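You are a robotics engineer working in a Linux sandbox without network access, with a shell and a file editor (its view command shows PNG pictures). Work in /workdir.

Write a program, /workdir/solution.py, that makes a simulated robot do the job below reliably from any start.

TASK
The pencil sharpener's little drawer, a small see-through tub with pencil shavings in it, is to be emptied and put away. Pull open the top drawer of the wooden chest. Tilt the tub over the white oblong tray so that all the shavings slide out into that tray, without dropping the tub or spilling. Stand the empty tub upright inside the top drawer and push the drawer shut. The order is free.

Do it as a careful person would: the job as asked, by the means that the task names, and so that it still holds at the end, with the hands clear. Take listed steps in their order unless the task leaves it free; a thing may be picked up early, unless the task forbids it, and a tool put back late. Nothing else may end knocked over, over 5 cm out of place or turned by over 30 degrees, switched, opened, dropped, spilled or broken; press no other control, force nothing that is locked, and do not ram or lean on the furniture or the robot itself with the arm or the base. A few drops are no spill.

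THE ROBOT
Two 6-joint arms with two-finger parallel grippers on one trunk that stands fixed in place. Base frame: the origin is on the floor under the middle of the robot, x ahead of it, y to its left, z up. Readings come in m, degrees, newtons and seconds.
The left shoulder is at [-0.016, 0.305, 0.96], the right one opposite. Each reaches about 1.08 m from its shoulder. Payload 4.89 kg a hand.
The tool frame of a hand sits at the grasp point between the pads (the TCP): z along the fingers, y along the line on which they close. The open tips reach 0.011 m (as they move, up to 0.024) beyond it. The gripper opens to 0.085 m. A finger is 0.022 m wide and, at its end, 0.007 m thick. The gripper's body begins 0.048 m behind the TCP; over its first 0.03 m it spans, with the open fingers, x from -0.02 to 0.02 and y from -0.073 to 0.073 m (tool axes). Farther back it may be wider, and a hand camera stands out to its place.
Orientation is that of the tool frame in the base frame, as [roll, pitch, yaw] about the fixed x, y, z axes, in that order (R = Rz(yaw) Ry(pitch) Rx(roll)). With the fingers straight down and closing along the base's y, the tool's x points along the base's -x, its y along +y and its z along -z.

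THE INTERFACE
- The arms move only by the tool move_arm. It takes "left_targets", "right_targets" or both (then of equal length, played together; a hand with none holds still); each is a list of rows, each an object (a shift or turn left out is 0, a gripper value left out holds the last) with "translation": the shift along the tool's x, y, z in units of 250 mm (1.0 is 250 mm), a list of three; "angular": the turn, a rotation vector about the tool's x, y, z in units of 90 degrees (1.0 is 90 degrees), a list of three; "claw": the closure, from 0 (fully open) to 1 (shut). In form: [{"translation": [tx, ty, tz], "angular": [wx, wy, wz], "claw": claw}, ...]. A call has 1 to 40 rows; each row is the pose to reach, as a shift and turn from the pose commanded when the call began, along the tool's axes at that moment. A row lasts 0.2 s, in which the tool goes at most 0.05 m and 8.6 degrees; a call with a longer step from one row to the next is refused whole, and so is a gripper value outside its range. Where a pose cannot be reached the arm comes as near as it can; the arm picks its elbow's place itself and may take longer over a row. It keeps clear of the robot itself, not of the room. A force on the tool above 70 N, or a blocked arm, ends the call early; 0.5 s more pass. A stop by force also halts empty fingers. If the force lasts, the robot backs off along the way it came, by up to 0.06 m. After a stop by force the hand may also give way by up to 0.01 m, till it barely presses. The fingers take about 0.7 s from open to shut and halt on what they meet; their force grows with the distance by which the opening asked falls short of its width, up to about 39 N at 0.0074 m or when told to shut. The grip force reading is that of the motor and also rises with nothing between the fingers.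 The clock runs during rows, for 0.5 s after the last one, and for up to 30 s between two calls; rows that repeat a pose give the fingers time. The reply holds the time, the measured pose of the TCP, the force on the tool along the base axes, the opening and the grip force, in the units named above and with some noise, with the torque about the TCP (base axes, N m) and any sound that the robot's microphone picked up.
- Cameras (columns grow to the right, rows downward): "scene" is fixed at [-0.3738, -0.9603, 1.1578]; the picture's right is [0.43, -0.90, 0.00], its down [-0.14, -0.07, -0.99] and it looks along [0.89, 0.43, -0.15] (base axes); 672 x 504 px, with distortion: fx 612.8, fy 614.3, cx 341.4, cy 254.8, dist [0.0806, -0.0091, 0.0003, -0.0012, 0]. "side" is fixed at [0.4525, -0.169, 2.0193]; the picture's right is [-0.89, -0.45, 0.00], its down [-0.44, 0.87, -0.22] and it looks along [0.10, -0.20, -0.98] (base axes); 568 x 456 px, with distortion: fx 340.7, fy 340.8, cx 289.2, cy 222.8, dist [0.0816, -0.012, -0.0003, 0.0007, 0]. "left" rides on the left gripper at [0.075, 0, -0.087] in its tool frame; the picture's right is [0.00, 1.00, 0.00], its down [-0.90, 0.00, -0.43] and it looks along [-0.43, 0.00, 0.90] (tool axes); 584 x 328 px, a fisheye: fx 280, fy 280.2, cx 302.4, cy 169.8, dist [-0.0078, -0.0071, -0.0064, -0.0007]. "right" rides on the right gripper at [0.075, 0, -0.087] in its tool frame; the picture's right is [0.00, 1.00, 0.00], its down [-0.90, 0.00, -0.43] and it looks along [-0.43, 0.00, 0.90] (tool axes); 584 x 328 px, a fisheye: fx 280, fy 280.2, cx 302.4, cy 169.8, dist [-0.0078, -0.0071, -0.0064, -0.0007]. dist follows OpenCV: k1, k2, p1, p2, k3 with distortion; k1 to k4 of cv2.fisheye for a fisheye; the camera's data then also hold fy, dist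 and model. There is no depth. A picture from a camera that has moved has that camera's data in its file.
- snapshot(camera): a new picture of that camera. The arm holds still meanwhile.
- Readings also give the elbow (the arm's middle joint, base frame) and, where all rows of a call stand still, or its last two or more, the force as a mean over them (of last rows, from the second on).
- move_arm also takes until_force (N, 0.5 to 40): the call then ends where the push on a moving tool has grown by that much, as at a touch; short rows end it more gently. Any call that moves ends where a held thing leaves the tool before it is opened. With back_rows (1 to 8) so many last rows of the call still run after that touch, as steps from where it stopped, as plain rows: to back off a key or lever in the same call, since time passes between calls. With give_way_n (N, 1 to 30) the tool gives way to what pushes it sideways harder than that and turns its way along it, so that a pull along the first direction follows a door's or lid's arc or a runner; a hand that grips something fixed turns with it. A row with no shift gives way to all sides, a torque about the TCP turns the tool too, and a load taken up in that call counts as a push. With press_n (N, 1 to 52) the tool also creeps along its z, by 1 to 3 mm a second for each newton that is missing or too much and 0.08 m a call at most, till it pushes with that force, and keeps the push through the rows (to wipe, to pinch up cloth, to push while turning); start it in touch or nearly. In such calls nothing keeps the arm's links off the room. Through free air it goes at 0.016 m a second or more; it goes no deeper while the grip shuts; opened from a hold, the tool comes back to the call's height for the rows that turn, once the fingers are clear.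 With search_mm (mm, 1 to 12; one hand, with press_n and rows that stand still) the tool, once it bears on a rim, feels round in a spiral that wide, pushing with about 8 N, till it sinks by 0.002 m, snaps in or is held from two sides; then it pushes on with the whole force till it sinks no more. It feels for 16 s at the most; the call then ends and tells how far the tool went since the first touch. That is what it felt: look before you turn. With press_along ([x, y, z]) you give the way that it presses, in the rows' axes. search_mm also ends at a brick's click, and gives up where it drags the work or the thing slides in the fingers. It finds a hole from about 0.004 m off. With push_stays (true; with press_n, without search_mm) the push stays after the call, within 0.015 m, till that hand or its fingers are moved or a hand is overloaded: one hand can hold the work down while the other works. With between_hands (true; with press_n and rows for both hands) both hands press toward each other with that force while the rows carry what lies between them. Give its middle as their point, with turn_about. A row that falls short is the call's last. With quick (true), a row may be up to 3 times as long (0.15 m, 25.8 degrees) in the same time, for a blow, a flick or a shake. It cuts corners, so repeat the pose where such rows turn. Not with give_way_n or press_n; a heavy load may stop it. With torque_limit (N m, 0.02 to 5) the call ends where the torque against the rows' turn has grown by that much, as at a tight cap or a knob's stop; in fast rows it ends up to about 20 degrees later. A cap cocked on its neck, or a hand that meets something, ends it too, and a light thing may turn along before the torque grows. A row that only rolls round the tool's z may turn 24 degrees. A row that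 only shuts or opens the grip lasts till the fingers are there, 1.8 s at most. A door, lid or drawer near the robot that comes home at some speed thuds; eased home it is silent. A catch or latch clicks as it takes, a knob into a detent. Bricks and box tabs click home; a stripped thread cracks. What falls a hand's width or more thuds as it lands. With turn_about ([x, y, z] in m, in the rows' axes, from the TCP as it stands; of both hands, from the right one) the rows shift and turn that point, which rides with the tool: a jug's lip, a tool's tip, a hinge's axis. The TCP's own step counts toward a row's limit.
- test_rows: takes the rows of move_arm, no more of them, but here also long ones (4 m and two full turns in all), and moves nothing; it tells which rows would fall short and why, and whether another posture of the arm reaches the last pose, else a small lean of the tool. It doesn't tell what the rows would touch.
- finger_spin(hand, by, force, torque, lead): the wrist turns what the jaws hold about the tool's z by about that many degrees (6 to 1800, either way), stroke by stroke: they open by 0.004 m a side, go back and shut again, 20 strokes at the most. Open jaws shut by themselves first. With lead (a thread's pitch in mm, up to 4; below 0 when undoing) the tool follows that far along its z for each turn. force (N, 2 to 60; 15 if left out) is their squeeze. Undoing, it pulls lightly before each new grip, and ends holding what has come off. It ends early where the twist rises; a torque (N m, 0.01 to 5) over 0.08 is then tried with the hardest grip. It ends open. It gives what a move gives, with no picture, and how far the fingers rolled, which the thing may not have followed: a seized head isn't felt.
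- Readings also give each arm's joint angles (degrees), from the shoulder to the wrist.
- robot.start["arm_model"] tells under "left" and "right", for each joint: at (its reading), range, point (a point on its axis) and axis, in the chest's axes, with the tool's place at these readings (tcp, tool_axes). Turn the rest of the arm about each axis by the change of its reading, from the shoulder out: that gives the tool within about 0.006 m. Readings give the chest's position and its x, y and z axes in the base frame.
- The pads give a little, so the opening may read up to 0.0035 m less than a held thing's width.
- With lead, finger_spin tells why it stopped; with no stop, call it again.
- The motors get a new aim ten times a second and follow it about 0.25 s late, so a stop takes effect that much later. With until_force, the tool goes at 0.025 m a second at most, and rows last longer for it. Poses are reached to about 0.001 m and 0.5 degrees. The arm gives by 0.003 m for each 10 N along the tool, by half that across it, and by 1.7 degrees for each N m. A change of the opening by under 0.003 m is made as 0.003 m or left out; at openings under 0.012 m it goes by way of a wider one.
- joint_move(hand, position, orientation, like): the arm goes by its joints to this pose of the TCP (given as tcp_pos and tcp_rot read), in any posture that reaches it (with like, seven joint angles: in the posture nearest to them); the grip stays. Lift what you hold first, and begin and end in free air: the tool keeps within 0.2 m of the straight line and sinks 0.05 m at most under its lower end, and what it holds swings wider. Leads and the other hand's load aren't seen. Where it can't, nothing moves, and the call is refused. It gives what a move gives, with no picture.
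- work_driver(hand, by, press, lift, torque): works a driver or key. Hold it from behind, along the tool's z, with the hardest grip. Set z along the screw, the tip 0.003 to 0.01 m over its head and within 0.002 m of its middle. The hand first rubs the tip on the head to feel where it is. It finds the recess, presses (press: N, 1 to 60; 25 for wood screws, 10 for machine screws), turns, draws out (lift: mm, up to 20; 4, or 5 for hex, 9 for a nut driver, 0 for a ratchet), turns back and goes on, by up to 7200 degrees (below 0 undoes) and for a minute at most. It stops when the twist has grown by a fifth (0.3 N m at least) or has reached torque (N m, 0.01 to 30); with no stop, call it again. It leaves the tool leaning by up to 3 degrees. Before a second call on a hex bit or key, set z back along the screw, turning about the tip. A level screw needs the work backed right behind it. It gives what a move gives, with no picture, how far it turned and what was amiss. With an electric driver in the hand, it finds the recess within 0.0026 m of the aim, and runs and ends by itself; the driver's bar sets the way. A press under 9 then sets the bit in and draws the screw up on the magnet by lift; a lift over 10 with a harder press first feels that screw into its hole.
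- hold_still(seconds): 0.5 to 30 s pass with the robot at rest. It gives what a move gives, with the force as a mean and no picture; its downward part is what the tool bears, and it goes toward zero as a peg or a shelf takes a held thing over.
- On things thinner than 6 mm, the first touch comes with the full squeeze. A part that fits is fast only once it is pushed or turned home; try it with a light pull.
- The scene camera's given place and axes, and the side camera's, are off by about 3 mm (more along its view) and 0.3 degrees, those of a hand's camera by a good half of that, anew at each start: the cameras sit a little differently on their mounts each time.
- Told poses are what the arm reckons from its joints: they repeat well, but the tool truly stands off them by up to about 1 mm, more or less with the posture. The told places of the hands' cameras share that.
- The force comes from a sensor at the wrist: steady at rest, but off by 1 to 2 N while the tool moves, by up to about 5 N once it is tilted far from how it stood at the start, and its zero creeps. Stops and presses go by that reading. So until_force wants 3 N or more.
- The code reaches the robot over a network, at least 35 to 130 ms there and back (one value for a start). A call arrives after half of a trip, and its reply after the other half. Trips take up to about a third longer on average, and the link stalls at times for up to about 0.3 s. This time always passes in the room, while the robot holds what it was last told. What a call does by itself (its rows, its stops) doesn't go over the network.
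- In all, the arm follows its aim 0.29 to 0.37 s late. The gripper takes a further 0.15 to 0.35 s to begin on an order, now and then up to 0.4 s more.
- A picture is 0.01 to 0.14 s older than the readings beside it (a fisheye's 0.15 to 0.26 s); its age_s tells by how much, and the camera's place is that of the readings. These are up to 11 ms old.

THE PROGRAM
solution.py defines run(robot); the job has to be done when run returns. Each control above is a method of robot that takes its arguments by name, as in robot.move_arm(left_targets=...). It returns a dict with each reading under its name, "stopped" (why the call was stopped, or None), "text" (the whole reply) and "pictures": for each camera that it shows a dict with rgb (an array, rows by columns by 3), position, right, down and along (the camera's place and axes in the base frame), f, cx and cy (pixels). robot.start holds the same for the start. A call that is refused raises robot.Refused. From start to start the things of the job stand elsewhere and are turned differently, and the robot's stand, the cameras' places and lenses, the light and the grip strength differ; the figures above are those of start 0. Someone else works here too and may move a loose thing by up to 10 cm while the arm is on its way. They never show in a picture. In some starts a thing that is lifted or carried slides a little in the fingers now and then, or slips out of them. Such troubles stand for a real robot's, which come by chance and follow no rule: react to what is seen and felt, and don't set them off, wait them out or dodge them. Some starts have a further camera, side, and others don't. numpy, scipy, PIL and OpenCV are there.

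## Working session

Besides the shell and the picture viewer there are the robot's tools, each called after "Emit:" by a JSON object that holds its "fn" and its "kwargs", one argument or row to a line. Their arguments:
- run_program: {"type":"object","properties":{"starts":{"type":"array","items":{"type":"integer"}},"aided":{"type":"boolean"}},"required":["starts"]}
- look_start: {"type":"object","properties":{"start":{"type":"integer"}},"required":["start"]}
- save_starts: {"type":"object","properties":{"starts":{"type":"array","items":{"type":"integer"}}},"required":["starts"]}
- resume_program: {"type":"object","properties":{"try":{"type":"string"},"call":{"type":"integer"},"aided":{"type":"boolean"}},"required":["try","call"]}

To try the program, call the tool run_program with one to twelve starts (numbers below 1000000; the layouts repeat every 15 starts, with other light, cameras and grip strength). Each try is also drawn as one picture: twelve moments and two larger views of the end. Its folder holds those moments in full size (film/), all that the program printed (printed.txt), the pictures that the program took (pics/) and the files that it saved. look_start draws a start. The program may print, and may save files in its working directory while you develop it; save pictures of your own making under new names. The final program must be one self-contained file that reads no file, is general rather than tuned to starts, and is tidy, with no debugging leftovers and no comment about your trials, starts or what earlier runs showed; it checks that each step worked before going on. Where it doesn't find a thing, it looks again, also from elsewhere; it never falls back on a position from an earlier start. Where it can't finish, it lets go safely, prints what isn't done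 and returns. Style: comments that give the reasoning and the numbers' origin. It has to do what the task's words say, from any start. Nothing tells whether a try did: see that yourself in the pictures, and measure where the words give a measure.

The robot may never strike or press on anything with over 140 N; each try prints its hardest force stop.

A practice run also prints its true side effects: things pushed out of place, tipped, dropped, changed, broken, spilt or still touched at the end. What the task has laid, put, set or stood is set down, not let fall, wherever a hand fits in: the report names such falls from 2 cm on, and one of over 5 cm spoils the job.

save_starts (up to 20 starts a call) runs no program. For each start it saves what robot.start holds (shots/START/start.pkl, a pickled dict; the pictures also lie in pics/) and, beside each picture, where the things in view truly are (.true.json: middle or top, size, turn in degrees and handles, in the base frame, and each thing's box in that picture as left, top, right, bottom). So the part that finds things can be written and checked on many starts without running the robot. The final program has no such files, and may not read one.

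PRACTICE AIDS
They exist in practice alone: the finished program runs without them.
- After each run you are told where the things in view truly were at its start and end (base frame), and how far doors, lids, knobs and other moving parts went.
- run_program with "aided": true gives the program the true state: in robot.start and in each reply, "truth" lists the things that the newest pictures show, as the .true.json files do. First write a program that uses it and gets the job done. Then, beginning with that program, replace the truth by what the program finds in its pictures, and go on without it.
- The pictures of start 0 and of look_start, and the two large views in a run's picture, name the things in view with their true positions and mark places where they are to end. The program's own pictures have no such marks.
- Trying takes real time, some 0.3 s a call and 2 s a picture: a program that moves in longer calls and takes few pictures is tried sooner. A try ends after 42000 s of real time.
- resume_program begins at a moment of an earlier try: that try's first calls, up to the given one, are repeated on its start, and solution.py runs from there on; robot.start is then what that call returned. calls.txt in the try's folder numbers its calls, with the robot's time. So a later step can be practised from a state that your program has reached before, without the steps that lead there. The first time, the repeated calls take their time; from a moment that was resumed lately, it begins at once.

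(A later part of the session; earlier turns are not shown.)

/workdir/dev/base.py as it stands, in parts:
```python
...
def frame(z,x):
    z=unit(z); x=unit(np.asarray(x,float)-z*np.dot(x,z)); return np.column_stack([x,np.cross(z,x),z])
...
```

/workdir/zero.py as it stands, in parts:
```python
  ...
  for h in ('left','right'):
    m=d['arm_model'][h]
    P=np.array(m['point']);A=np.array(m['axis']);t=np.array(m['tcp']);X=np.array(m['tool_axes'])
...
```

View /workdir/view/a.png

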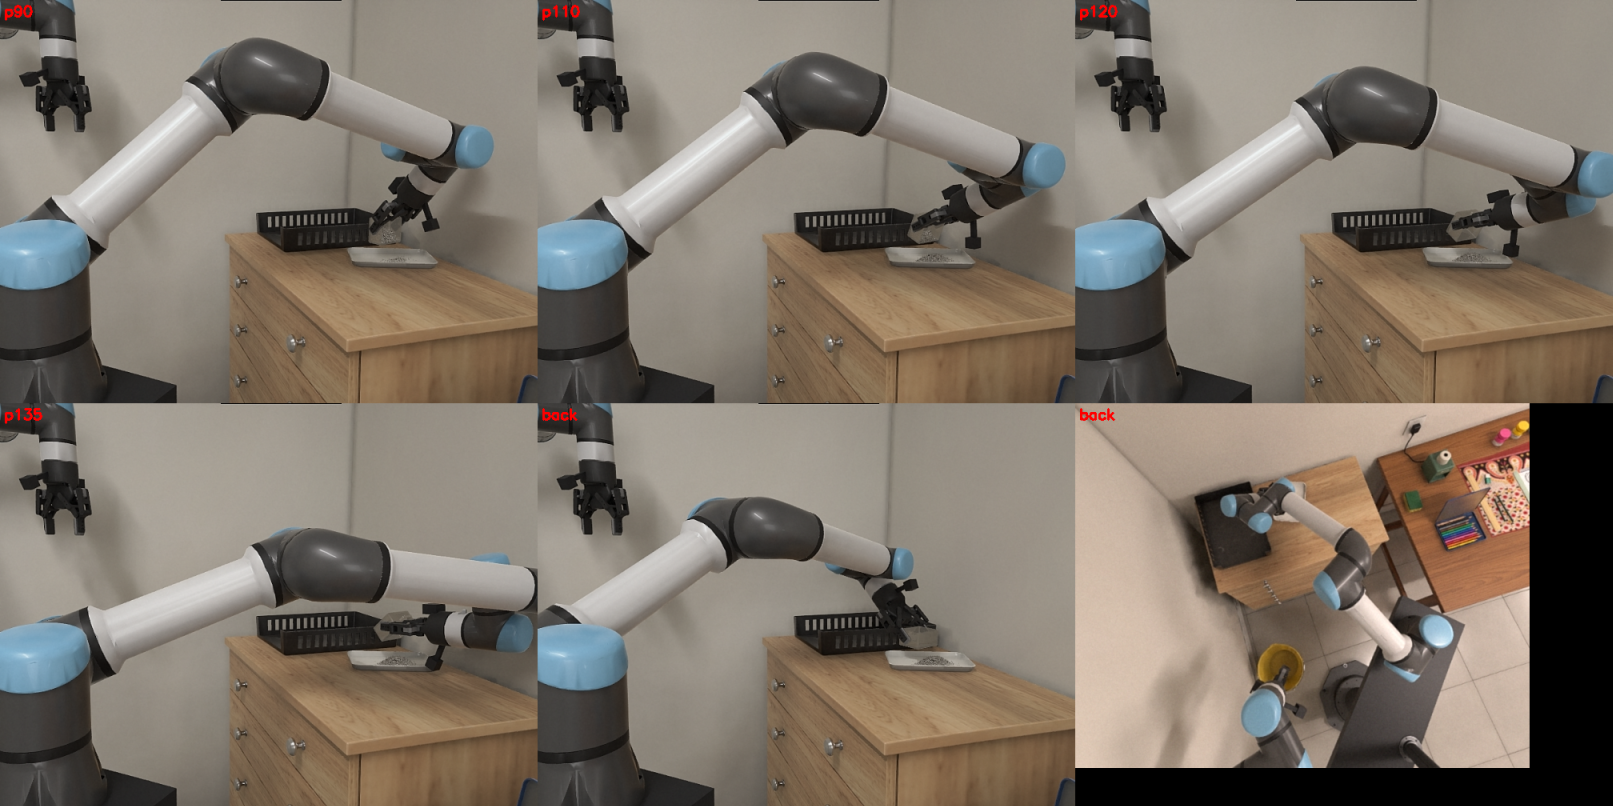

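```bash
cd /workdir
mkdir -p src && cd src && cat > a_geo.py <<'E'
"""Empty the sharpener's tub into the white tray and put it away in the top drawer.

The chest, tub and tray are found by fitting their known shapes to the pictures.
The chest stands at the edge of the arms' reach and in a corner, so every grip,
the pour and the ways between them are searched for with a model of the arm and
the room. Each thing is looked at again just before it is used, and each step is
checked by the jaws' opening, the wrist's force or a picture.

Lengths are in metres and angles in degrees. A pose is a 4 x 4 matrix.
"""
import itertools

import cv2
import numpy as np
from scipy import ndimage
from scipy.optimize import least_squares
from scipy.spatial.transform import Rotation, Slerp

X, Y, Z = np.eye(3)

# ---------------------------------------------------------------- the things
# Sizes are measured in pictures projected on the things' own planes.
# The chest's frame lies on the floor under the middle of the top drawer's two
# knobs, with x into the chest and y to the left of someone who faces it.
TOP_Z = 0.84
TOP_FRONT, TOP_BACK, TOP_HALF = 0.01, 0.46, 0.40
FACE_X = 0.024                      # the drawers' fronts
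KNOB_Y, KNOB_Z, KNOB_RADIUS = 0.201, 0.75, 0.0165
DRAWER_FLOOR, DRAWER_RIM, DRAWER_HALF = 0.68, 0.82, 0.38
# The tub's frame lies in the middle of its foot; its tab points along -y.
TUB_X, TUB_Y, TUB_HEIGHT = 0.038, 0.0315, 0.04       # half length, half width
TAB_X, TAB_END, TAB_Z = 0.016, -0.0465, 0.028
TRAY_X, TRAY_Y, TRAY_HEIGHT = 0.10, 0.07, 0.016


class Trouble(Exception):
    """A step did not work; the text says what was seen or felt."""


# ------------------------------------------------------------------ geometry
def unit(v):
    v = np.asarray(v, float)
    return v / np.maximum(np.linalg.norm(v, axis=-1, keepdims=True), 1e-12)


def dot(a, b):
    return (a * b).sum(-1)


def shift(v):
    """Poses that shift by the vectors v."""
    v = np.asarray(v, float)
    pose = np.tile(np.eye(4), v.shape[:-1] + (1, 1))
    pose[..., :3, 3] = v
    return pose


def turn(axis, degrees):
    """Poses that turn by the given angles about one axis (Rodrigues' formula)."""
    angle = np.radians(np.asarray(degrees, float))[..., None, None]
    cross = np.zeros((4, 4))
    cross[:3, :3] = np.cross(np.eye(3), unit(axis))
    return np.eye(4) + np.sin(angle) * cross + (1 - np.cos(angle)) * (cross @ cross)


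def axes_pose(place, z, x):
    """Poses from their place and their (orthogonal, unit) z and x axes."""
    pose = shift(place)
    pose[..., :3, :3] = np.stack([x, np.cross(z, x), z], -1)
    return pose


def apply(pose, points):
    """Points (k x 3) of a pose's frame in the outer frame."""
    return np.asarray(points, float) @ np.swapaxes(pose[..., :3, :3], -1, -2) + pose[..., None, :3, 3]


def place(pose):
    return pose[..., :3, 3]


def heading(pose):
    return np.degrees(np.arctan2(pose[..., 1, 0], pose[..., 0, 0]))


def lean(pose):
    return np.degrees(np.arccos(np.clip(pose[..., 2, 2], -1, 1)))


def apart(a, b):
    """Distance and angle between poses."""
    cosine = ((a[..., :3, :3] * b[..., :3, :3]).sum((-1, -2)) - 1) / 2
    return np.linalg.norm(place(a) - place(b), axis=-1), np.degrees(np.arccos(np.clip(cosine, -1, 1)))


def blend(poses, knots, at):
    """Poses in between the given ones, which lie at the rising values knots."""
    out = shift(np.stack([np.interp(at, knots, c) for c in place(poses).T], -1))
    turns = Slerp(knots, Rotation.from_matrix(poses[:, :3, :3]))
    out[:, :3, :3] = turns(np.clip(at, knots[0], knots[-1])).as_matrix()
    return out


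def line(a, b, count=6):
    return blend(np.array([a, b]), [0, 1], np.linspace(0, 1, count))


def grid(*values):
    """All combinations of the values, as one array for each argument."""
    return [g.ravel() for g in np.meshgrid(*values, indexing='ij')]


inverse = np.linalg.inv

# ------------------------------------------------------------------ the arms
# The right arm, from robot.start["arm_model"] turned back to zero readings; the
# left one is its mirror image. The readings' third joint is fixed and left out.
SHOULDER = np.array([0.06, -0.42, 0.96])
UPPER_ARM, FOREARM, WRIST_ASIDE, WRIST_AHEAD, HAND = 0.425, 0.392, 0.134, 0.10, 0.242
MIRROR = {'right': np.array([1.0, 1, 1]), 'left': np.array([1.0, -1, 1])}
OTHER = {'right': 'left', 'left': 'right'}
# The joints' ranges less a margin. The elbow and the fifth joint also keep away
# from where the arm is straight, folded on itself or free to flip its wrist.
LOWEST = np.array([-165, -60, 10, -60, 14, -172.0])
HIGHEST = np.array([165, 107, 150, 267, 162, 172.0])
# At rest an arm points ahead, drawn in, with the fingers down at 1.17 m.
REST = np.array([0, -25, 105, 80, 90, 0.0])


def joints_for(side, tool):
    """Joint angles for tool poses; out of reach gives a straight elbow."""
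    x, z, p = (tool[..., :3, k] * MIRROR[side] for k in (0, 2, 3))
    wrist = p - HAND * z - SHOULDER
    radius = np.maximum(np.hypot(wrist[..., 0], wrist[..., 1]), WRIST_ASIDE)
    q1 = np.arctan2(wrist[..., 1], wrist[..., 0]) - np.arcsin(WRIST_ASIDE / radius)
    out = np.stack([np.cos(q1), np.sin(q1), 0 * q1], -1)
    q5 = np.arccos(np.clip(dot(z, np.cross(Z, out)), -1, 1))
    dip = np.arctan2(-dot(z, out), -z[..., 2])
    a = np.sqrt(radius ** 2 - WRIST_ASIDE ** 2) - WRIST_AHEAD * np.cos(dip)
    b = wrist[..., 2] + WRIST_AHEAD * np.sin(dip)
    cosine = (a * a + b * b - UPPER_ARM ** 2 - FOREARM ** 2) / (2 * UPPER_ARM * FOREARM)
    q3 = np.arccos(np.clip(cosine, -1, 1))
    q2 = np.arctan2(a, b) - np.arctan2(FOREARM * np.sin(q3), UPPER_ARM + FOREARM * np.cos(q3))
    x0 = Z * np.sin(dip)[..., None] - out * np.cos(dip)[..., None]
    q6 = np.arctan2(dot(x, np.cross(z, x0)), dot(x, x0))
    q = np.degrees(np.stack([q1, q2, q3, q2 + q3 - dip, q5, q6], -1))
    q[..., 3] = (q[..., 3] + 76) % 360 - 76     # wraps in the gap of its range
    return q


def arm_at(side, joints):
    """The tool's pose, and the links as (end, end, radius) from the foot outward."""
    q1, q2, q3, q4, q5, q6 = np.moveaxis(np.radians(joints), -1, 0)[..., None]
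    out = X * np.cos(q1) + Y * np.sin(q1)
    aside = np.cross(Z, out)
    foot = SHOULDER + 0 * out
    elbow = foot + UPPER_ARM * (out * np.sin(q2) + Z * np.cos(q2))
    knuckle = elbow + FOREARM * (out * np.sin(q2 + q3) + Z * np.cos(q2 + q3))
    ahead = out * np.cos(q2 + q3 - q4) - Z * np.sin(q2 + q3 - q4)
    wrist = knuckle + WRIST_ASIDE * aside + WRIST_AHEAD * ahead
    z = aside * np.cos(q5) - np.cross(ahead, aside) * np.sin(q5)
    x = -ahead * np.cos(q6) - np.cross(z, ahead) * np.sin(q6)
    links = [(foot - 0.16 * Z, foot + 0.02 * Z, 0.07),
             (foot + 0.145 * aside, elbow + 0.145 * aside, 0.065),
             (elbow + 0.145 * aside, elbow + 0.02 * aside, 0.065),
             (elbow, knuckle - 0.01 * aside, 0.048),
             (knuckle, wrist - 0.115 * ahead, 0.048),
             (wrist - 0.115 * ahead, wrist - 0.015 * z, 0.048),
             (wrist, wrist + 0.19 * z, 0.09)]       # the last one wraps the whole hand
    m = MIRROR[side]
    return axes_pose((wrist + HAND * z) * m, z * m, x * m), [(a * m, b * m, r) for a, b, r in links]


# The open hand as balls (x, y, z, radius) in the tool's frame, from its outline in
# the pictures: finger pads, knuckles, palm, body, camera and the box opposite.
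HAND_BALLS = np.array(
    [(x, y, z, 0.007) for x in (-0.006, 0.006) for y in (-0.048, 0.048) for z in (0.007, -0.016)]
    + [(0, y, z, 0.023) for y in (-0.055, 0.055) for z in (-0.04, -0.07)]
    + [(0, y, -0.075, 0.033) for y in (-0.018, 0.018)]
    + [(0, 0, z, 0.046) for z in (-0.12, -0.16, -0.20)]
    + [(0.08, y, -0.098, 0.022) for y in (-0.008, 0.008)]
    + [(-0.043, 0, -0.10, 0.025)])
# The tub's corners, the middles of its edges and its tab, in its own frame.
TUB_BALLS = np.array(
    [(x * TUB_X, y * TUB_Y, z, 0.001) for x in (-1, 0, 1) for y in (-1, 0, 1)
     for z in (0, TUB_HEIGHT) if x or y] + [(0, TAB_END, TAB_Z, 0.001)])
LINK_MARGIN = 0.012     # the links' shapes are rougher than the hand's


def balls_with(grasp):
    """The hand's balls and, for a grasp (the tool in the tub's frame), the tub's."""
    if grasp is None:
        return HAND_BALLS
    tub = np.column_stack([apply(inverse(grasp), TUB_BALLS[:, :3]), TUB_BALLS[:, 3]])
    return np.vstack([HAND_BALLS, tub])


def box(pose, xs, ys, zs):
    """A box that spans the given ranges in a pose's frame."""
    low, high = np.sort([xs, ys, zs], axis=1).T
    return inverse(pose @ shift((low + high) / 2)), (high - low) / 2


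def box_distance(a_box, points):
    excess = np.abs(apply(a_box[0], points)) - a_box[1]
    return np.linalg.norm(np.maximum(excess, 0), axis=-1) + np.minimum(excess.max(-1), 0)


def link_distance(link, points):
    a, b = link[0][..., None, :], link[1][..., None, :]
    along = np.clip(dot(points - a, b - a) / dot(b - a, b - a), 0, 1)
    return np.linalg.norm(points - a - along[..., None] * (b - a), axis=-1) - link[2]


# The beam that bears both arms, and the mast behind its middle.
BEAM = box(np.eye(4), (-0.12, 0.18), (-0.55, 0.55), (0.72, 0.80))
MAST = box(np.eye(4), (-0.15, 0.0), (-0.06, 0.06), (0.80, 1.70))
SELF_MARGIN = 0.02      # the robot balks before it touches itself


def clearance(side, joints, boxes, grasp=None, idle=REST):
    """For each posture, the least gap to the boxes and to the robot; -1 beyond a joint's range."""
    tool, links = arm_at(side, joints)
    balls = balls_with(grasp)
    points, radii = [apply(tool, balls[:, :3])], list(balls[:, 3])
    for (a, b, radius), count in zip(links[-2:0:-1], (3, 2, 8, 2, 7)):
        points.append(a[..., None, :] + np.linspace(0, 1, count)[:, None] * (b - a)[..., None, :])
        radii += [radius + LINK_MARGIN] * count
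    points, radii = np.concatenate(points, -2), np.array(radii)
    gaps = [(box_distance(b, points) - radii).min(-1) for b in boxes]
    own = [(box_distance(b, points) - radii).min(-1) for b in (BEAM, MAST)]
    own += [(link_distance(link, points) - radii).min(-1) for link in arm_at(OTHER[side], idle)[1]]
    # The hand and the wrist can meet the arm's foot and upper arm, the hand also its forearm.
    for k, count in ((0, len(balls) + 5), (1, len(balls) + 5), (3, len(balls))):
        own.append((link_distance(links[k], points[..., :count, :]) - radii[:count]).min(-1)
                   + (SELF_MARGIN if k == 3 else 0))
    gap = np.min(gaps + [np.min(own, 0) - SELF_MARGIN], 0)
    return np.where(in_range(joints), gap, -1.0)


def in_range(joints):
    return ((joints >= LOWEST) & (joints <= HIGHEST)).all(-1)


def strain(joints):
    """Cost of paths (... x steps x 6): grows near the joints' ends, endless past them or at a jump."""
    room = np.minimum(joints - LOWEST, HIGHEST - joints).min(-2)
    cost = (np.maximum(1 - room / np.array([10, 10, 25, 15, 20, 8]), 0) ** 2).sum(-1)
    jump = np.abs(np.diff(joints, axis=-2)).max((-1, -2), initial=0) > 60
    return np.where((room.min(-1) < 0) | jump, np.inf, cost)


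def path_cost(side, tools, boxes, grasp=None):
    """The strain of a path of tool poses; endless where it would touch something."""
    joints = joints_for(side, tools)
    cost = float(strain(joints))
    return cost if np.isfinite(cost) and clearance(side, joints, boxes, grasp).min() >= 0 else np.inf


def cheapest(costs, limit=None):
    """Indices of the finite costs, the least first."""
    order = np.argsort(costs)[:limit]
    return order[np.isfinite(costs[order])]


E
cat > b_plan.py <<'E'
# ------------------------------------------------------------------ the room
class Room:
    """Where the things were last seen."""

    def __init__(self, chest):
        self.chest = chest
        self.opening = 0.0
        self.tub = self.tray = None
        # Until the top has been looked at, all of it counts as taken.
        self.clutter = [box(chest, (TOP_FRONT, TOP_BACK), (-TOP_HALF, TOP_HALF), (TOP_Z, TOP_Z + 0.1))]

    def drawer(self):
        return self.chest @ shift(-self.opening * X)

    def boxes(self, tub=True):
        """What the arm has to keep clear of."""
        chest, drawer = self.chest, self.drawer()
        wide, deep = (-DRAWER_HALF, DRAWER_HALF), (DRAWER_FLOOR - 0.02, DRAWER_RIM)
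        boxes = self.clutter + [
            box(chest, (TOP_FRONT, TOP_BACK), (-TOP_HALF, TOP_HALF), (TOP_Z - 0.025, TOP_Z)),
            box(chest, (FACE_X, TOP_BACK), (-TOP_HALF, TOP_HALF), (0, TOP_Z)),
            box(chest, (TOP_BACK, 2), (-3, 3), (0, 3)),             # the wall behind
            box(chest, (-3, 2), (0.53, 2), (0, 3)),                 # the wall to the left
            box(chest, (-0.40, 0.5), (-2, -0.56), (0, 0.80)),       # the desk with its things
            box(drawer, (FACE_X, FACE_X + 0.035), wide, deep),
            box(drawer, (FACE_X, 0.4), wide, (DRAWER_FLOOR - 0.02, DRAWER_FLOOR))]
        boxes += [box(drawer, (FACE_X, 0.4), (s * (DRAWER_HALF - 0.03), s * DRAWER_HALF), deep)
                  for s in (-1, 1)]
        if self.tray is not None:       # its four rims
            for s in (-1, 1):
                boxes.append(box(self.tray, (s * (TRAY_X - 0.008), s * TRAY_X), (-TRAY_Y, TRAY_Y), (0, TRAY_HEIGHT)))
                boxes.append(box(self.tray, (-TRAY_X, TRAY_X), (s * (TRAY_Y - 0.008), s * TRAY_Y), (0, TRAY_HEIGHT)))
        if tub and self.tub is not None:
            boxes.append(box(self.tub, (-TUB_X, TUB_X), (TAB_END, TUB_Y), (0, TUB_HEIGHT)))
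        return boxes


# ------------------------------------------------------------------ planning
def plan_way(side, start, goal, boxes, idle):
    """A free way for the empty hand, as joint angles: straight, else by one or two postures between."""
    def through(*stops):
        return np.vstack([np.linspace(a, b, int(np.abs(b - a).max() / 2) + 2)
                          for a, b in zip(stops, stops[1:])])

    def free(way):
        # Wants a gap of 0.03 m, which near either end may shrink to what that end has.
        gaps = clearance(side, way, boxes, idle=idle)
        gone = np.cumsum(np.r_[0, np.linalg.norm(np.diff(place(arm_at(side, way)[0]), axis=0), axis=1)])
        alone = clearance(side, way, [], idle=idle)
        wanted = np.minimum(gaps[0] + 0.15 * gone, gaps[-1] + 0.15 * (gone[-1] - gone)) - 0.003
        return (alone >= min(alone[0], 0)).all() and (gaps >= np.minimum(np.minimum(wanted, 0.03), alone)).all()

    start = np.clip(start, LOWEST, HIGHEST)
    random = np.random.default_rng(0)
    for spread in np.r_[0, np.linspace(5, 50, 300)]:
        # Leaning the upper arm back lifts the hand, which is what mostly helps.
        stops = [start + share * (goal - start) + spread * (random.normal(0, 0.4, 6) - np.eye(6)[1])
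                 for share in ((0.5,) if random.random() < 0.5 else (0.1, 0.9))]
        way = through(start, *np.clip(stops, LOWEST, HIGHEST), goal)
        if free(way):
            return way
    raise Trouble('found no free way for the %s arm' % side)


# The hand camera in the tool's frame: z is its view and x the picture's right.
CAMERA = axes_pose([0.075, 0, -0.087], unit([-0.43, 0, 0.90]), Y)


def plan_view(side, start, target, distance, boxes, toward=Z):
    """A tool pose whose camera looks at the target, as nearly from the direction toward as it can."""
    bearing, slant, roll = grid(np.arange(0, 360, 15), np.arange(0, 61, 6), np.arange(0, 360, 15))
    cameras = (shift(target) @ turn(Z, bearing) @ turn(Y, 180 + slant) @ turn(Z, roll)
               @ shift(-distance * Z) @ turn(X, -8))    # the target shows above the fingers
    tools = cameras @ inverse(CAMERA)
    joints = joints_for(side, tools)
    off = np.degrees(np.arccos(np.clip(unit(place(cameras) - target) @ unit(toward), -1, 1)))
    costs = strain(joints[:, None]) + off / 15 + np.abs(joints - start).sum(-1) / 400
    order = cheapest(costs, 600)
    free = order[clearance(side, joints[order], boxes) > 0.015] if len(order) else order
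    return (costs[free[0]], tools[free[0]]) if len(free) else (np.inf, None)


PULL = 0.30             # the runners end at 0.343 m
KNOB_STANDOFF = 0.07


def leaning(degrees):
    """The tool with its fingers leaning from straight down toward +x, its camera on top."""
    return turn(Y, -np.asarray(degrees, float)) @ turn(X, 180)


def plan_pull(room):
    """The arm, knob and grasp that open the drawer farthest, and how far that is."""
    # The drawer is as high as the robot's beam and has to stop short of it.
    front = [(FACE_X, y, KNOB_Z) for y in np.linspace(-DRAWER_HALF, DRAWER_HALF, 77)]
    front += [(-0.008, y, KNOB_Z) for y in (-KNOB_Y, KNOB_Y)]
    steps = np.arange(0, PULL + 0.001, 0.01)
    drawers = room.chest @ shift(-steps[:, None] * X)
    drawers = drawers[np.cumprod(box_distance(BEAM, apply(drawers, front)).min(-1) > 0.018) > 0]
    shut = Room(room.chest)
    shut.tub, shut.tray, shut.clutter = room.tub, room.tray, room.clutter
    boxes, best = shut.boxes(), (np.inf,)
    for side, y, tilt, roll, flip in itertools.product(
            MIRROR, (-KNOB_Y, KNOB_Y), (32, 40, 50, 65), (0, -25, 25, -50, 50), (180, 0)):
        # The jaws close across the knob's head. Shut that far, their pads' middle lies
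        # 0.007 m beyond the TCP, and their tips then stay clear of the drawer's front.
        grasp = shift([0, y, KNOB_Z]) @ turn(X, roll) @ leaning(tilt) @ turn(Z, flip) @ shift(-0.007 * Z)
        tools = drawers @ grasp
        cost = path_cost(side, line(tools[0] @ shift(-KNOB_STANDOFF * Z), tools[0]), boxes)
        if not np.isfinite(cost):
            continue
        joints = joints_for(side, np.stack([tools, tools @ shift(-KNOB_STANDOFF * Z)]))
        count = int(np.cumprod((clearance(side, joints, boxes) >= 0).all(0)).sum())
        if count:
            cost += strain(joints[:, :count]).max() + 40 * (PULL - steps[count - 1])
            cost += abs(tilt - 50) / 40 + abs(roll) / 60
            best = min(best, (cost, side, y, grasp, steps[count - 1]), key=lambda b: b[0])
    if not np.isfinite(best[0]):
        raise Trouble('neither arm reaches a knob of the top drawer')
    return best[1:]


TUB_STANDOFF = 0.075
CARRY_Z = TOP_Z + TRAY_HEIGHT + 0.016       # the tub's foot just clears the tray's rim
# Shavings lie at up to about 30 degrees: they begin to leave at a tilt of 70 to 80
# degrees and the last ones slide off the wall at 120.
POUR_BEGINS, POUR_ENDS = 60, 130


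def tub_grasp(bearing, tilt):
    """The tool in the tub's frame, its jaws round the outside, pointing along the bearing.

    Pointing across the tub they take its two short walls (0.076 m); pointing along it, a
    long wall and the tab's end (0.078 m). The hand leans, so that it is still above the
    top after the pour's turn, and so that its camera looks into the tub.
    """
    middle = (TAB_END + TUB_Y) / 2 if bearing % 180 == 0 else 0
    return shift([0, middle, 0.022]) @ turn(Z, bearing) @ shift(-0.002 * X) @ leaning(tilt)


def approach(tool):
    return line(tool @ shift(-TUB_STANDOFF * Z), tool)


def upright(tub):
    return shift(place(tub)) @ turn(Z, heading(tub))


def at_height(pose, z):
    return shift((z - place(pose)[..., 2:]) * Z) @ pose


def plan_carry(side, grasp, start, goal, boxes):
    """Tub poses from one upright pose to another, and their cost: as low as is free, turning either way."""
    swing = (heading(goal) - heading(start) + 180) % 360 - 180
    share = np.linspace(0, 1, 25)
    a, b = place(start), place(goal)
    inward = unit((SHOULDER * MIRROR[side] - (a + b) / 2) * (X + Y))
    for rise, bow, angle in itertools.product((0, 0.03, 0.075), (0, 0.06, 0.14),
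                                              (swing, swing - np.copysign(360, swing))):
        # A bow toward the shoulder gives the wrist room to come round.
        places = a + share[:, None] * (b - a) + bow * np.sin(np.pi * share)[:, None] * inward
        over = at_height(shift(places) @ turn(Z, heading(start) + share * angle), max(a[2], b[2]) + rise)
        tubs = np.concatenate([line(start, over[0], 3), over, line(over[-1], goal, 3)])
        cost = path_cost(side, tubs @ grasp, boxes, grasp)
        if np.isfinite(cost):
            return cost / 2 + 15 * rise + 5 * bow + abs(angle) / 300, tubs
    return np.inf, None


def pour_poses(grasp, aside, tilts):
    """Tub poses that pour toward +x with the lip over the origin, each as low as the hand allows.

    The lip is the wall away from the hand or, turned aside from that, one of its corners.
    Also gives the lip's heights above the top.
    """
    ahead = np.degrees(np.arctan2(grasp[0, 1], -grasp[1, 1]))
    bearing = 90 * np.round(ahead / 90) + aside
    way = np.array([np.cos(np.radians(bearing)), np.sin(np.radians(bearing))])
    lip = np.r_[np.clip(2 * way, -1, 1) * (TUB_X, TUB_Y), TUB_HEIGHT]
    tubs = turn(Y, tilts) @ turn(Z, -bearing) @ shift(-lip)
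    balls = balls_with(grasp)
    lowest = (apply(tubs @ grasp, balls[:, :3])[..., 2] - balls[:, 3]).min(-1)
    # All stays over the tray's rim and, late in the pour, over a heap of 0.03 m.
    heights = np.interp(tilts, [POUR_BEGINS, 110], [CARRY_Z - TOP_Z, 0.036]) - lowest
    return shift(heights[:, None] * Z) @ tubs, heights


def plan_pour(side, grasp, start, room, last=POUR_ENDS):
    """The cheapest pour for a tub held upright at start: cost, way there, tilts and tub poses."""
    boxes = room.boxes(tub=False)
    tilts = np.linspace(0, last, 27)
    near = unit((SHOULDER * MIRROR[side] - place(room.tray)) @ room.tray[:3, :2])
    # The lip belongs over the tray's middle; for a far tray it may come a little nearer.
    spots = apply(room.tray, [np.r_[k * near * (0.045, 0.02), 0] for k in (0, 0.5, 1)])
    spot, facing, sweep, rise = grid(range(3), np.arange(0, 360, 10), (0, -35, 35, -70, 70), (0, 0.025))
    sweeping = facing[:, None] + sweep[:, None] * tilts / last
    raised = spots[spot][:, None] + (rise[:, None] * np.minimum(tilts / 90, 1))[..., None] * Z
    some = np.r_[0:len(tilts):4, -1]
    frames = shift(raised[:, some]) @ turn(Z, sweeping[:, some])
    shapes, costs = [], []
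    for aside in (0, -25, 25, -45, 45, -60, 60):
        tubs, heights = pour_poses(grasp, aside, tilts)
        fall = heights[(tilts > 75) & (tilts < 122)].mean() + rise
        shapes.append(tubs)
        costs.append(strain(joints_for(side, frames @ (tubs[some] @ grasp)))
                     + 40 * fall + 0.5 * spot ** 2 + np.abs(sweep) / 150)
    costs, best, carries = np.concatenate(costs), (np.inf, None, tilts, None), {}
    for k in cheapest(costs, 500):
        if costs[k] >= best[0] - 0.2:
            break
        shape, j = divmod(k, len(spot))
        tubs = shift(raised[j]) @ turn(Z, sweeping[j]) @ shapes[shape]
        key = shape, spot[j], facing[j]
        if carries.get(key, (0,))[0] + costs[k] < best[0] and np.isfinite(path_cost(side, tubs @ grasp, boxes, grasp)):
            if key not in carries:
                carries[key] = plan_carry(side, grasp, start, tubs[0], boxes)
            best = min(best, (costs[k] + carries[key][0], carries[key][1], tilts, tubs), key=lambda b: b[0])
    return best


def tub_grasps(room):
    """All free grasps of the tub as (cost, side, grasp), the cheapest first."""
    boxes, found = room.boxes(tub=False), []
    for side, bearing, tilt in itertools.product(MIRROR, (0, 90, 180, 270), (38, 46, 54, 62)):
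        grasp = tub_grasp(bearing, tilt)
        lifted = at_height(upright(room.tub), CARRY_Z)
        tools = np.concatenate([approach(room.tub @ grasp), line(room.tub, lifted) @ grasp])
        # Two walls hold better than a wall and the tab.
        cost = path_cost(side, tools, boxes) + 0.6 * (bearing % 180 == 0) + abs(tilt - 50) / 40
        if np.isfinite(cost):
            found.append((cost, side, grasp))
    return sorted(found, key=lambda f: f[0])


def plan_pick(room):
    """The arm and grasp that take the tub and pour it at the least cost."""
    best = (np.inf, None, None)
    for cost, side, grasp in tub_grasps(room):
        if cost + 1.8 < best[0]:        # no pour costs less than that
            cost += plan_pour(side, grasp, at_height(upright(room.tub), CARRY_Z), room)[0]
            best = min(best, (cost, side, grasp), key=lambda b: b[0])
    return best


def plan_stow(side, grasp, start, room):
    """The way to above the roomiest place in the open drawer, and the tub's pose on its floor."""
    boxes = room.boxes(tub=False)
    x, y, facing = grid(np.arange(0.11, room.opening - 0.02, 0.01), np.arange(-0.27, 0.28, 0.045), np.arange(0, 360, 15))
    tubs = room.drawer() @ shift(np.column_stack([x, y, 0 * x + DRAWER_FLOOR])) @ turn(Z, facing)
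    low = at_height(tubs, DRAWER_FLOOR + 0.005) @ grasp
    stages = [at_height(tubs, z) @ grasp for z in np.linspace(CARRY_Z, DRAWER_FLOOR + 0.005, 7)]
    joints = joints_for(side, np.stack(stages + [low @ shift(-0.03 * Z)], 1))
    costs = strain(joints) + np.linalg.norm(place(tubs) - place(start), axis=-1)
    costs += np.abs(joints[:, 0] - joints_for(side, start @ grasp)).max(-1) / 200
    order = cheapest(costs, 1500)
    if len(order):
        walls = [b for b in boxes if b is not boxes[len(room.clutter) + 6]]
        gaps = clearance(side, joints[order], walls, grasp).min(-1)
        costs = np.where(gaps > 0.004, costs[order] + 100 * np.maximum(0.03 - gaps, 0), np.inf)
        for k in order[cheapest(costs, 60)]:
            way = plan_carry(side, grasp, start, at_height(tubs[k], CARRY_Z), boxes)[1]
            if way is not None:
                return way, tubs[k]
    return None, None


E
cd ../dev && cat > study.py <<'E'
import sys,time,pickle,json,glob
for f in('a_geo','b_plan'): exec(open(f'/workdir/src/{f}.py').read())
np.set_printoptions(precision=3,suppress=True,linewidth=200)
def shot(s):
    d=pickle.load(open(f'/workdir/shots/{s}/start.pkl','rb'));T={}
    for f in glob.glob(f'/workdir/shots/{s}/pics/*.true.json'):
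        for t in json.load(open(f))['things']: T[t['name']]=t
    d['truth']=list(T.values());return d
exec(open('/workdir/dev/tr.py').read())
def study(room,tag):
    t=time.time()
    try: side,y,g,d=plan_pull(room)
    except Trouble as e: print(tag,e);return
    room.opening=d
    s=f'{tag} pull {side} {y} tilt {180-lean(g):.0f} d {d:.2f} |'
    c,side,g=plan_pick(room)
    if side is None: print(s,'NO PICK',len(tub_grasps(room)),place(room.tub),heading(room.tub).round(),place(room.tray));return
    c2,way,tilts,tubs=plan_pour(side,g,at_height(room.tub,CARRY_Z),room)
    q=joints_for(side,tubs@g)
    dn=-tubs[18][2,:3]
    s+=f' pick {side} c {c:.2f} bear {heading(g):.0f} tilt {180-lean(g):.0f} pour c {c2:.2f} az {np.degrees(np.arctan2(dn[1],dn[0])):.0f} low {apply(tubs[[16,20,24]],TUB_BALLS[:,:3])[...,2].min(-1)-.84} carryz {place(way)[:,2].max()-.84:.3f} j3 {q[:,2].min():.0f}'
    way,tub=plan_stow(side,g,tubs[0],room)
    s+=' NO STOW' if way is None else f' stow {place(inverse(room.drawer())@tub)[:2]} {heading(inverse(room.chest)@tub@g):.0f}'
    print(s,f'{time.time()-t:.1f}s',flush=True)
def room_of(T):
    room=Room(true_chest(T));room.tub=true_tub(T);room.tray=true_tray(T)
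    room.clutter=[box(room.chest,(.04,.44),(.09,.38),(.84,.91))]
    return room
if __name__=='__main__':
    for s in range(15): study(room_of(shot(s)['truth']),s)
E
cat > tr.py <<'E'
def thing(T,n):
    f=[t for t in T if n in t['name']];return f[0] if f else None
def true_chest(T):
    d=thing(T,'top chest');h=np.array(d['handles']);v=unit(h[0]-h[1]);u=np.cross(v,Z)
    return axes_pose(h.mean(0)*[1,1,0]+u*d['now'],Z,u)
def true_tub(T):
    t=thing(T,'shavings tub')
    return None if t is None else shift(t['centre'])@turn(Z,t['yaw'])@shift([0,.0075,-.02])
def true_tray(T):
    t=thing(T,'palette')
    return None if t is None else shift(t['centre'])@turn(Z,t['yaw'])@shift([0,0,-.008])
E
python3 study.py
```

```text
0 pull right 0.201 tilt 50 d 0.24 | pick right c 2.34 bear -90 tilt 62 pour c 2.04 az -65 low [0.035 0.036 0.037] carryz 0.033 j3 68 stow [ 0.15 -0.09] -90 12.5s
1 pull left -0.201 tilt 40 d 0.30 | pick right c 1.97 bear -90 tilt 54 pour c 1.87 az -135 low [0.035 0.036 0.052] carryz 0.033 j3 62 NO STOW 5.9s
2 pull left -0.201 tilt 40 d 0.30 | pick right c 2.52 bear 0 tilt 54 pour c 1.81 az 60 low [0.035 0.037 0.056] carryz 0.033 j3 38 stow [ 0.17 -0.18] -105 2.4s
3 pull left -0.201 tilt 40 d 0.30 | NO PICK 0 [ 1.041 -0.096  0.84 ] 104.0 [ 0.872 -0.201  0.84 ]
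4 pull left -0.201 tilt 40 d 0.30 | NO PICK 7 [ 0.954 -0.19   0.84 ] -153.0 [1.044 0.045 0.84 ]
5 pull left -0.201 tilt 40 d 0.30 | pick left c 2.91 bear 90 tilt 54 pour c 2.81 az 45 low [0.057 0.061 0.077] carryz 0.033 j3 36 stow [ 0.18 -0.09] -105 11.0s
6 pull left -0.201 tilt 32 d 0.30 | pick right c 2.85 bear 90 tilt 62 pour c 2.55 az 45 low [0.035 0.036 0.038] carryz 0.033 j3 48 NO STOW 10.4s
7 pull right -0.201 tilt 40 d 0.30 | pick right c 4.72 bear 0 tilt 54 pour c 3.07 az 25 low [0.035 0.036 0.042] carryz 0.033 j3 30 stow [0.17  0.135] 105 5.5s
8 pull left -0.201 tilt 40 d 0.30 | pick right c 2.08 bear -90 tilt 54 pour c 1.98 az -65 low [0.035 0.036 0.048] carryz 0.033 j3 28 stow [ 0.16 -0.18] -105 3.7s
9 pull right 0.201 tilt 50 d 0.24 | pick right c 2.17 bear 90 tilt 54 pour c 2.07 az 90 low [0.035 0.036 0.053] carryz 0.033 j3 51 stow [ 0.15 -0.  ] -90 10.4s
10 pull left -0.201 tilt 40 d 0.30 | pick right c 7.58 bear 0 tilt 38 pour c 5.78 az 45 low [0.057 0.061 0.095] carryz 0.033 j3 29 stow [0.16 0.09] 120 3.7s
11 pull left -0.201 tilt 50 d 0.30 | pick right c 2.06 bear -90 tilt 54 pour c 1.96 az -45 low [0.035 0.036 0.052] carryz 0.033 j3 28 stow [ 0.16 -0.18] -105 2.4s
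12 pull right -0.201 tilt 40 d 0.30 | pick right c 2.01 bear -90 tilt 62 pour c 1.71 az -135 low [0.035 0.036 0.038] carryz 0.033 j3 36 NO STOW 5.7s
13 pull right -0.201 tilt 40 d 0.30 | pick right c 3.23 bear -90 tilt 62 pour c 2.84 az -45 low [0.057 0.061 0.063] carryz 0.033 j3 34 stow [0.21 0.18] 90 17.6s
14 pull right 0.201 tilt 54 d 0.22 | pick right c 2.23 bear -90 tilt 62 pour c 1.93 az -150 low [0.035 0.039 0.049] carryz 0.033 j3 40 NO STOW 7.5s
```

```bash
cd /workdir/src && python3 - <<'E'
s=open('b_plan.py').read()
s=s.replace("""    order = cheapest(costs, 1500)
    if len(order):
        walls = [b for b in boxes if b is not boxes[len(room.clutter) + 6]]
        gaps = clearance(side, joints[order], walls, grasp).min(-1)
        costs = np.where(gaps > 0.004, costs[order] + 100 * np.maximum(0.03 - gaps, 0), np.inf)
        for k in order[cheapest(costs, 60)]:
            way = plan_carry(side, grasp, start, at_height(tubs[k], CARRY_Z), boxes)[1]
            if way is not None:
                return way, tubs[k]
    return None, None
""","""    walls = room.boxes(tub=False, drawer_floor=False)
    order = cheapest(costs)
    order = order[clearance(side, joints[order, -2], walls, grasp) > 0.004]
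    gaps = clearance(side, joints[order], walls, grasp).min(-1)
    costs = np.where(gaps > 0.004, costs[order] + 100 * np.maximum(0.03 - gaps, 0), np.inf)
    for k in order[cheapest(costs, 150)]:
        way = plan_carry(side, grasp, start, at_height(tubs[k], CARRY_Z), boxes)[1]
        if way is not None:
            return way, tubs[k]
    return None, None
""")
s=s.replace("def boxes(self, tub=True):","def boxes(self, tub=True, drawer_floor=True):")
s=s.replace("""wide, deep),
            box(drawer, (FACE_X, 0.4), wide, (DRAWER_FLOOR - 0.02, DRAWER_FLOOR))]
""","""wide, deep)]
        if drawer_floor:
            boxes.append(box(drawer, (FACE_X, 0.4), wide, (DRAWER_FLOOR - 0.02, DRAWER_FLOOR)))
""")
a=s.index("    spot, facing, sweep, rise = grid");b=s.index("def tub_grasps")
s=s[:a]+'''    spot, facing, sweep = grid(range(3), np.arange(0, 360, 10), (0, -30, 30, -60, 60, -90, 90))
    frames = shift(spots[spot])[:, None] @ turn(Z, facing[:, None] + sweep[:, None] * tilts / last)
    pours, costs = [], []
    for aside in (0, -25, 25, -45, 45, -60, 60):
        tubs, heights = pour_poses(grasp, aside, tilts)
        some = joints_for(side, frames[:, ::6] @ (tubs[::6] @ grasp))
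        hopeful = ((some > LOWEST - 8) & (some < HIGHEST + 8)).all((-1, -2))
        tubs = frames[hopeful] @ tubs
        # With the hand near level the forearm's end hangs below it. Where that is over
        # the top, the tub has to be held higher by as much.
        *ends, radius = arm_at(side, joints_for(side, tubs @ grasp))[1][4]
        lack = TOP_Z + radius + LINK_MARGIN + 0.003 - np.min(ends, 0)[..., 2]
        for rise in (0 * lack, np.maximum(lack, 0), np.maximum(lack + TRAY_HEIGHT, 0.02 * tilts / last)):
            fall = (heights + rise)[:, (tilts > 75) & (tilts < 122)].mean(-1)
            pours.append(shift(rise[..., None] * Z) @ tubs)
            costs.append(strain(joints_for(side, pours[-1] @ grasp)) + 40 * fall + rise.max(-1)
                         + (0.5 * spot ** 2 + np.abs(sweep) / 150)[hopeful])
    pours, costs, best = np.concatenate(pours), np.concatenate(costs), (np.inf, None, tilts, None)
    carries = {}
    for k in cheapest(costs, 1500):
        if costs[k] >= best[0] - 0.2 or len(carries) > 60:
            break
        key = pours[k, 0].round(3).tobytes()
        if costs[k] + carries.get(key, (0,))[0] < best[0] and np.isfinite(path_cost(side, pours[k] @ grasp, boxes, grasp)):
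            if key not in carries:
                carries[key] = plan_carry(side, grasp, start, pours[k, 0], boxes)
            best = min(best, (costs[k] + carries[key][0], carries[key][1], tilts, pours[k]), key=lambda b: b[0])
    return best


'''+s[b:]
open('b_plan.py','w').write(s)
E
cd ../dev; python3 study.py
```

```text
0 pull right 0.201 tilt 50 d 0.24 | pick right c 1.95 bear -90 tilt 54 pour c 1.85 az -45 low [0.035 0.036 0.073] carryz 0.033 j3 69 stow [ 0.15 -0.  ] -90 3.6s
1 pull left -0.201 tilt 40 d 0.30 | pick right c 1.87 bear -90 tilt 54 pour c 1.77 az -135 low [0.035 0.036 0.068] carryz 0.033 j3 42 NO STOW 5.5s
2 pull left -0.201 tilt 40 d 0.30 | pick right c 2.52 bear 0 tilt 54 pour c 1.81 az 60 low [0.035 0.037 0.056] carryz 0.033 j3 38 stow [ 0.17 -0.18] -105 1.3s
3 pull left -0.201 tilt 40 d 0.30 | NO PICK 0 [ 1.041 -0.096  0.84 ] 104.0 [ 0.872 -0.201  0.84 ]
4 pull left -0.201 tilt 40 d 0.30 | pick right c 4.99 bear 180 tilt 54 pour c 4.29 az -120 low [0.042 0.058 0.12 ] carryz 0.033 j3 18 stow [ 0.15  -0.135] -105 1.7s
5 pull left -0.201 tilt 40 d 0.30 | pick left c 2.07 bear 90 tilt 54 pour c 1.97 az 45 low [0.035 0.036 0.073] carryz 0.033 j3 37 stow [ 0.16  -0.045] 105 2.6s
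6 pull left -0.201 tilt 32 d 0.30 | pick right c 2.38 bear 90 tilt 54 pour c 2.28 az 45 low [0.035 0.036 0.073] carryz 0.033 j3 46 NO STOW 8.4s
7 pull right -0.201 tilt 40 d 0.30 | pick right c 4.08 bear 0 tilt 54 pour c 2.43 az 45 low [0.035 0.036 0.067] carryz 0.033 j3 33 stow [ 0.17 -0.09] -105 3.2s
8 pull left -0.201 tilt 40 d 0.30 | pick right c 1.96 bear -90 tilt 54 pour c 1.86 az -45 low [0.035 0.036 0.071] carryz 0.033 j3 28 stow [ 0.16 -0.18] -105 2.0s
9 pull right 0.201 tilt 50 d 0.24 | pick right c 1.90 bear 90 tilt 54 pour c 1.80 az 135 low [0.035 0.036 0.073] carryz 0.033 j3 67 stow [ 0.15 -0.  ] -90 1.8s
10 pull left -0.201 tilt 40 d 0.30 | pick right c 5.52 bear 0 tilt 38 pour c 3.72 az 45 low [0.035 0.042 0.125] carryz 0.033 j3 26 stow [ 0.18  -0.135] 105 2.7s
11 pull left -0.201 tilt 50 d 0.30 | pick right c 2.06 bear -90 tilt 62 pour c 1.76 az -30 low [0.035 0.039 0.049] carryz 0.033 j3 31 stow [0.17 0.18] 105 1.8s
12 pull right -0.201 tilt 40 d 0.30 | pick right c 1.97 bear -90 tilt 54 pour c 1.87 az -135 low [0.035 0.036 0.052] carryz 0.033 j3 43 NO STOW 7.3s
13 pull right -0.201 tilt 40 d 0.30 | pick right c 2.20 bear -90 tilt 54 pour c 2.10 az -45 low [0.035 0.036 0.073] carryz 0.033 j3 28 stow [ 0.16 -0.09] -105 6.4s
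14 pull right 0.201 tilt 54 d 0.22 | pick right c 2.08 bear -90 tilt 54 pour c 1.98 az -45 low [0.035 0.036 0.073] carryz 0.033 j3 65 NO STOW 12.3s
```

```bash
cd /workdir/dev; cat > t.py <<'E'
from study import *
for s in (1,14):
    room=room_of(shot(s)['truth']);room.opening=plan_pull(room)[-1]
    c,side,g=plan_pick(room);c2,way,tilts,tubs=plan_pour(side,g,at_height(room.tub,CARRY_Z),room)
    print(joints_for(side,way[[0,-1]]@g),joints_for(side,tubs[::6]@g))
    walls=room.boxes(tub=False, drawer_floor=False)
    for f in range(0,360,30):
        row=[]
        for y in(-.18,0,.18):
            T=room.drawer()@shift([room.opening/2+.03,y,.685])@turn(Z,f)
            q=joints_for(side,T@g);row.append((float(clearance(side,q,walls,g).round(3)),q.round().astype(int).tolist()))
        print(round(heading(inverse(room.chest)@T@g)),row)
E
python3 t.py
```

```text
[[  16.399   49.296   83.61   174.168  128.561 -144.607]
 [  33.631   67.269   42.379  136.283  138.886 -123.651]] [[  33.631   67.269   42.379  136.283  138.886 -123.651]
 [  27.975   56.329   54.241  141.793  111.606 -113.067]
 [  19.822   50.483   65.584  153.387   82.984 -103.266]
 [  11.297   52.645   72.38   170.676   54.922  -88.88 ]
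 [   5.125   61.579   67.169  196.892   32.774  -57.334]]
-90 [(0.011, [33, 64, 64, 90, 132, -42]), (-1.0, [43, 93, 0, 50, 126, -32]), (-1.0, [50, 92, 0, 46, 121, -26])]
-60 [(-0.019, [36, 58, 87, 137, 144, -79]), (-0.019, [47, 71, 51, 101, 141, -63]), (-1.0, [54, 94, 0, 65, 138, -53])]
-30 [(-0.056, [35, 60, 102, 192, 137, -129]), (-0.061, [47, 66, 76, 160, 142, -112]), (-0.043, [55, 86, 28, 120, 144, -99])]
0 [(-0.056, [27, 62, 111, 224, 112, -163]), (-0.063, [42, 66, 89, 200, 123, -152]), (-0.077, [52, 78, 55, 173, 130, -143])]
30 [(-0.041, [14, 62, 117, 231, 77, 171]), (-1.0, [33, 65, 97, 216, 93, -178]), (-0.066, [46, 74, 68, 195, 103, -171])]
60 [(-0.062, [4, 59, 115, 212, 48, 139]), (-0.069, [23, 64, 98, 210, 61, 156]), (-0.069, [37, 72, 72, 196, 72, 166])]
90 [(-0.038, [1, 53, 107, 161, 36, 91]), (-0.069, [18, 62, 92, 176, 40, 118]), (-0.019, [31, 73, 65, 174, 46, 136])]
120 [(-0.029, [3, 54, 87, 109, 44, 49]), (-0.029, [17, 62, 74, 119, 38, 69]), (-0.029, [29, 76, 47, 122, 36, 89])]
150 [(-0.056, [8, 64, 62, 78, 60, 25]), (-0.056, [21, 74, 40, 73, 51, 36]), (-1.0, [31, 94, 0, 60, 45, 47])]
180 [(-0.061, [15, 73, 39, 60, 78, 9]), (-1.0, [26, 92, 0, 41, 69, 16]), (-1.0, [35, 92, 0, 44, 62, 22])]
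-150 [(-0.056, [22, 79, 28, 53, 97, -5]), (-1.0, [32, 92, 0, 38, 88, 1]), (-1.0, [40, 92, 0, 38, 82, 6])]
-120 [(-0.029, [28, 73, 40, 64, 115, -20]), (-1.0, [38, 92, 0, 40, 108, -13]), (-1.0, [45, 92, 0, 39, 102, -9])]
[[-127.601   19.272  110.946   84.303   57.656   27.393]
 [-109.645   48.51    64.708   83.365   42.665   52.027]] [[-109.645   48.51    64.708   83.365   42.665   52.027]
 [-106.613   38.179   79.227  115.164   52.719   50.645]
 [-104.09    31.613   96.596  151.369   59.148   43.996]
 [-103.445   34.221  110.933  193.471   59.343   35.135]
 [-105.564   41.634  115.109  231.916   51.954   29.431]]
-90 [(-0.045, [-95, 57, 148, 212, 144, -99]), (0.001, [-65, 39, 135, 144, 137, -52]), (-0.038, [-47, 43, 110, 110, 126, -32])]
-60 [(-1.0, [-106, 85, 151, 280, 124, -151]), (-0.041, [-62, 54, 147, 203, 144, -93]), (-0.041, [-41, 43, 125, 142, 140, -59])]
-30 [(-1.0, [-176, -222, 154, -31, 48, 139]), (-1.0, [-70, 81, 151, 274, 128, -145]), (-0.051, [-39, 53, 137, 203, 143, -106])]
0 [(-1.0, [-211, -193, 170, -58, 46, 44]), (-1.0, [-128, -234, 154, -33, 60, 155]), (-0.07, [-48, 70, 143, 259, 122, -152])]
30 [(-1.0, [-182, 51, 164, 179, 46, 44]), (-1.0, [-184, -185, 168, -55, 48, 41]), (-1.0, [-76, 84, 149, -73, 77, 171])]
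60 [(-1.0, [-166, 34, 147, 136, 56, 29]), (-1.0, [-150, 57, 166, 188, 46, 45]), (-1.0, [-101, 83, 156, 263, 40, 121])]
90 [(-0.038, [-153, 35, 132, 116, 68, 17]), (0.003, [-135, 35, 149, 139, 55, 31]), (-1.0, [-102, 48, 152, 183, 38, 70])]
120 [(-0.042, [-140, 38, 122, 106, 82, 6]), (-0.042, [-121, 35, 134, 118, 67, 18]), (-0.042, [-95, 37, 135, 134, 49, 40])]
150 [(-0.061, [-127, 40, 116, 102, 96, -4]), (-0.061, [-108, 37, 123, 107, 80, 7]), (-0.061, [-86, 40, 119, 109, 63, 22])]
180 [(-0.073, [-116, 40, 117, 106, 110, -16]), (-0.073, [-95, 39, 117, 102, 94, -3]), (-0.078, [-75, 44, 106, 97, 78, 9])]
-150 [(-0.061, [-105, 38, 124, 119, 125, -31]), (-0.075, [-83, 40, 117, 105, 109, -14]), (-0.078, [-65, 46, 100, 92, 94, -3])]
-120 [(-0.042, [-98, 40, 137, 149, 138, -55]), (-0.045, [-73, 39, 123, 117, 124, -29]), (-0.045, [-55, 46, 101, 96, 110, -15])]
```

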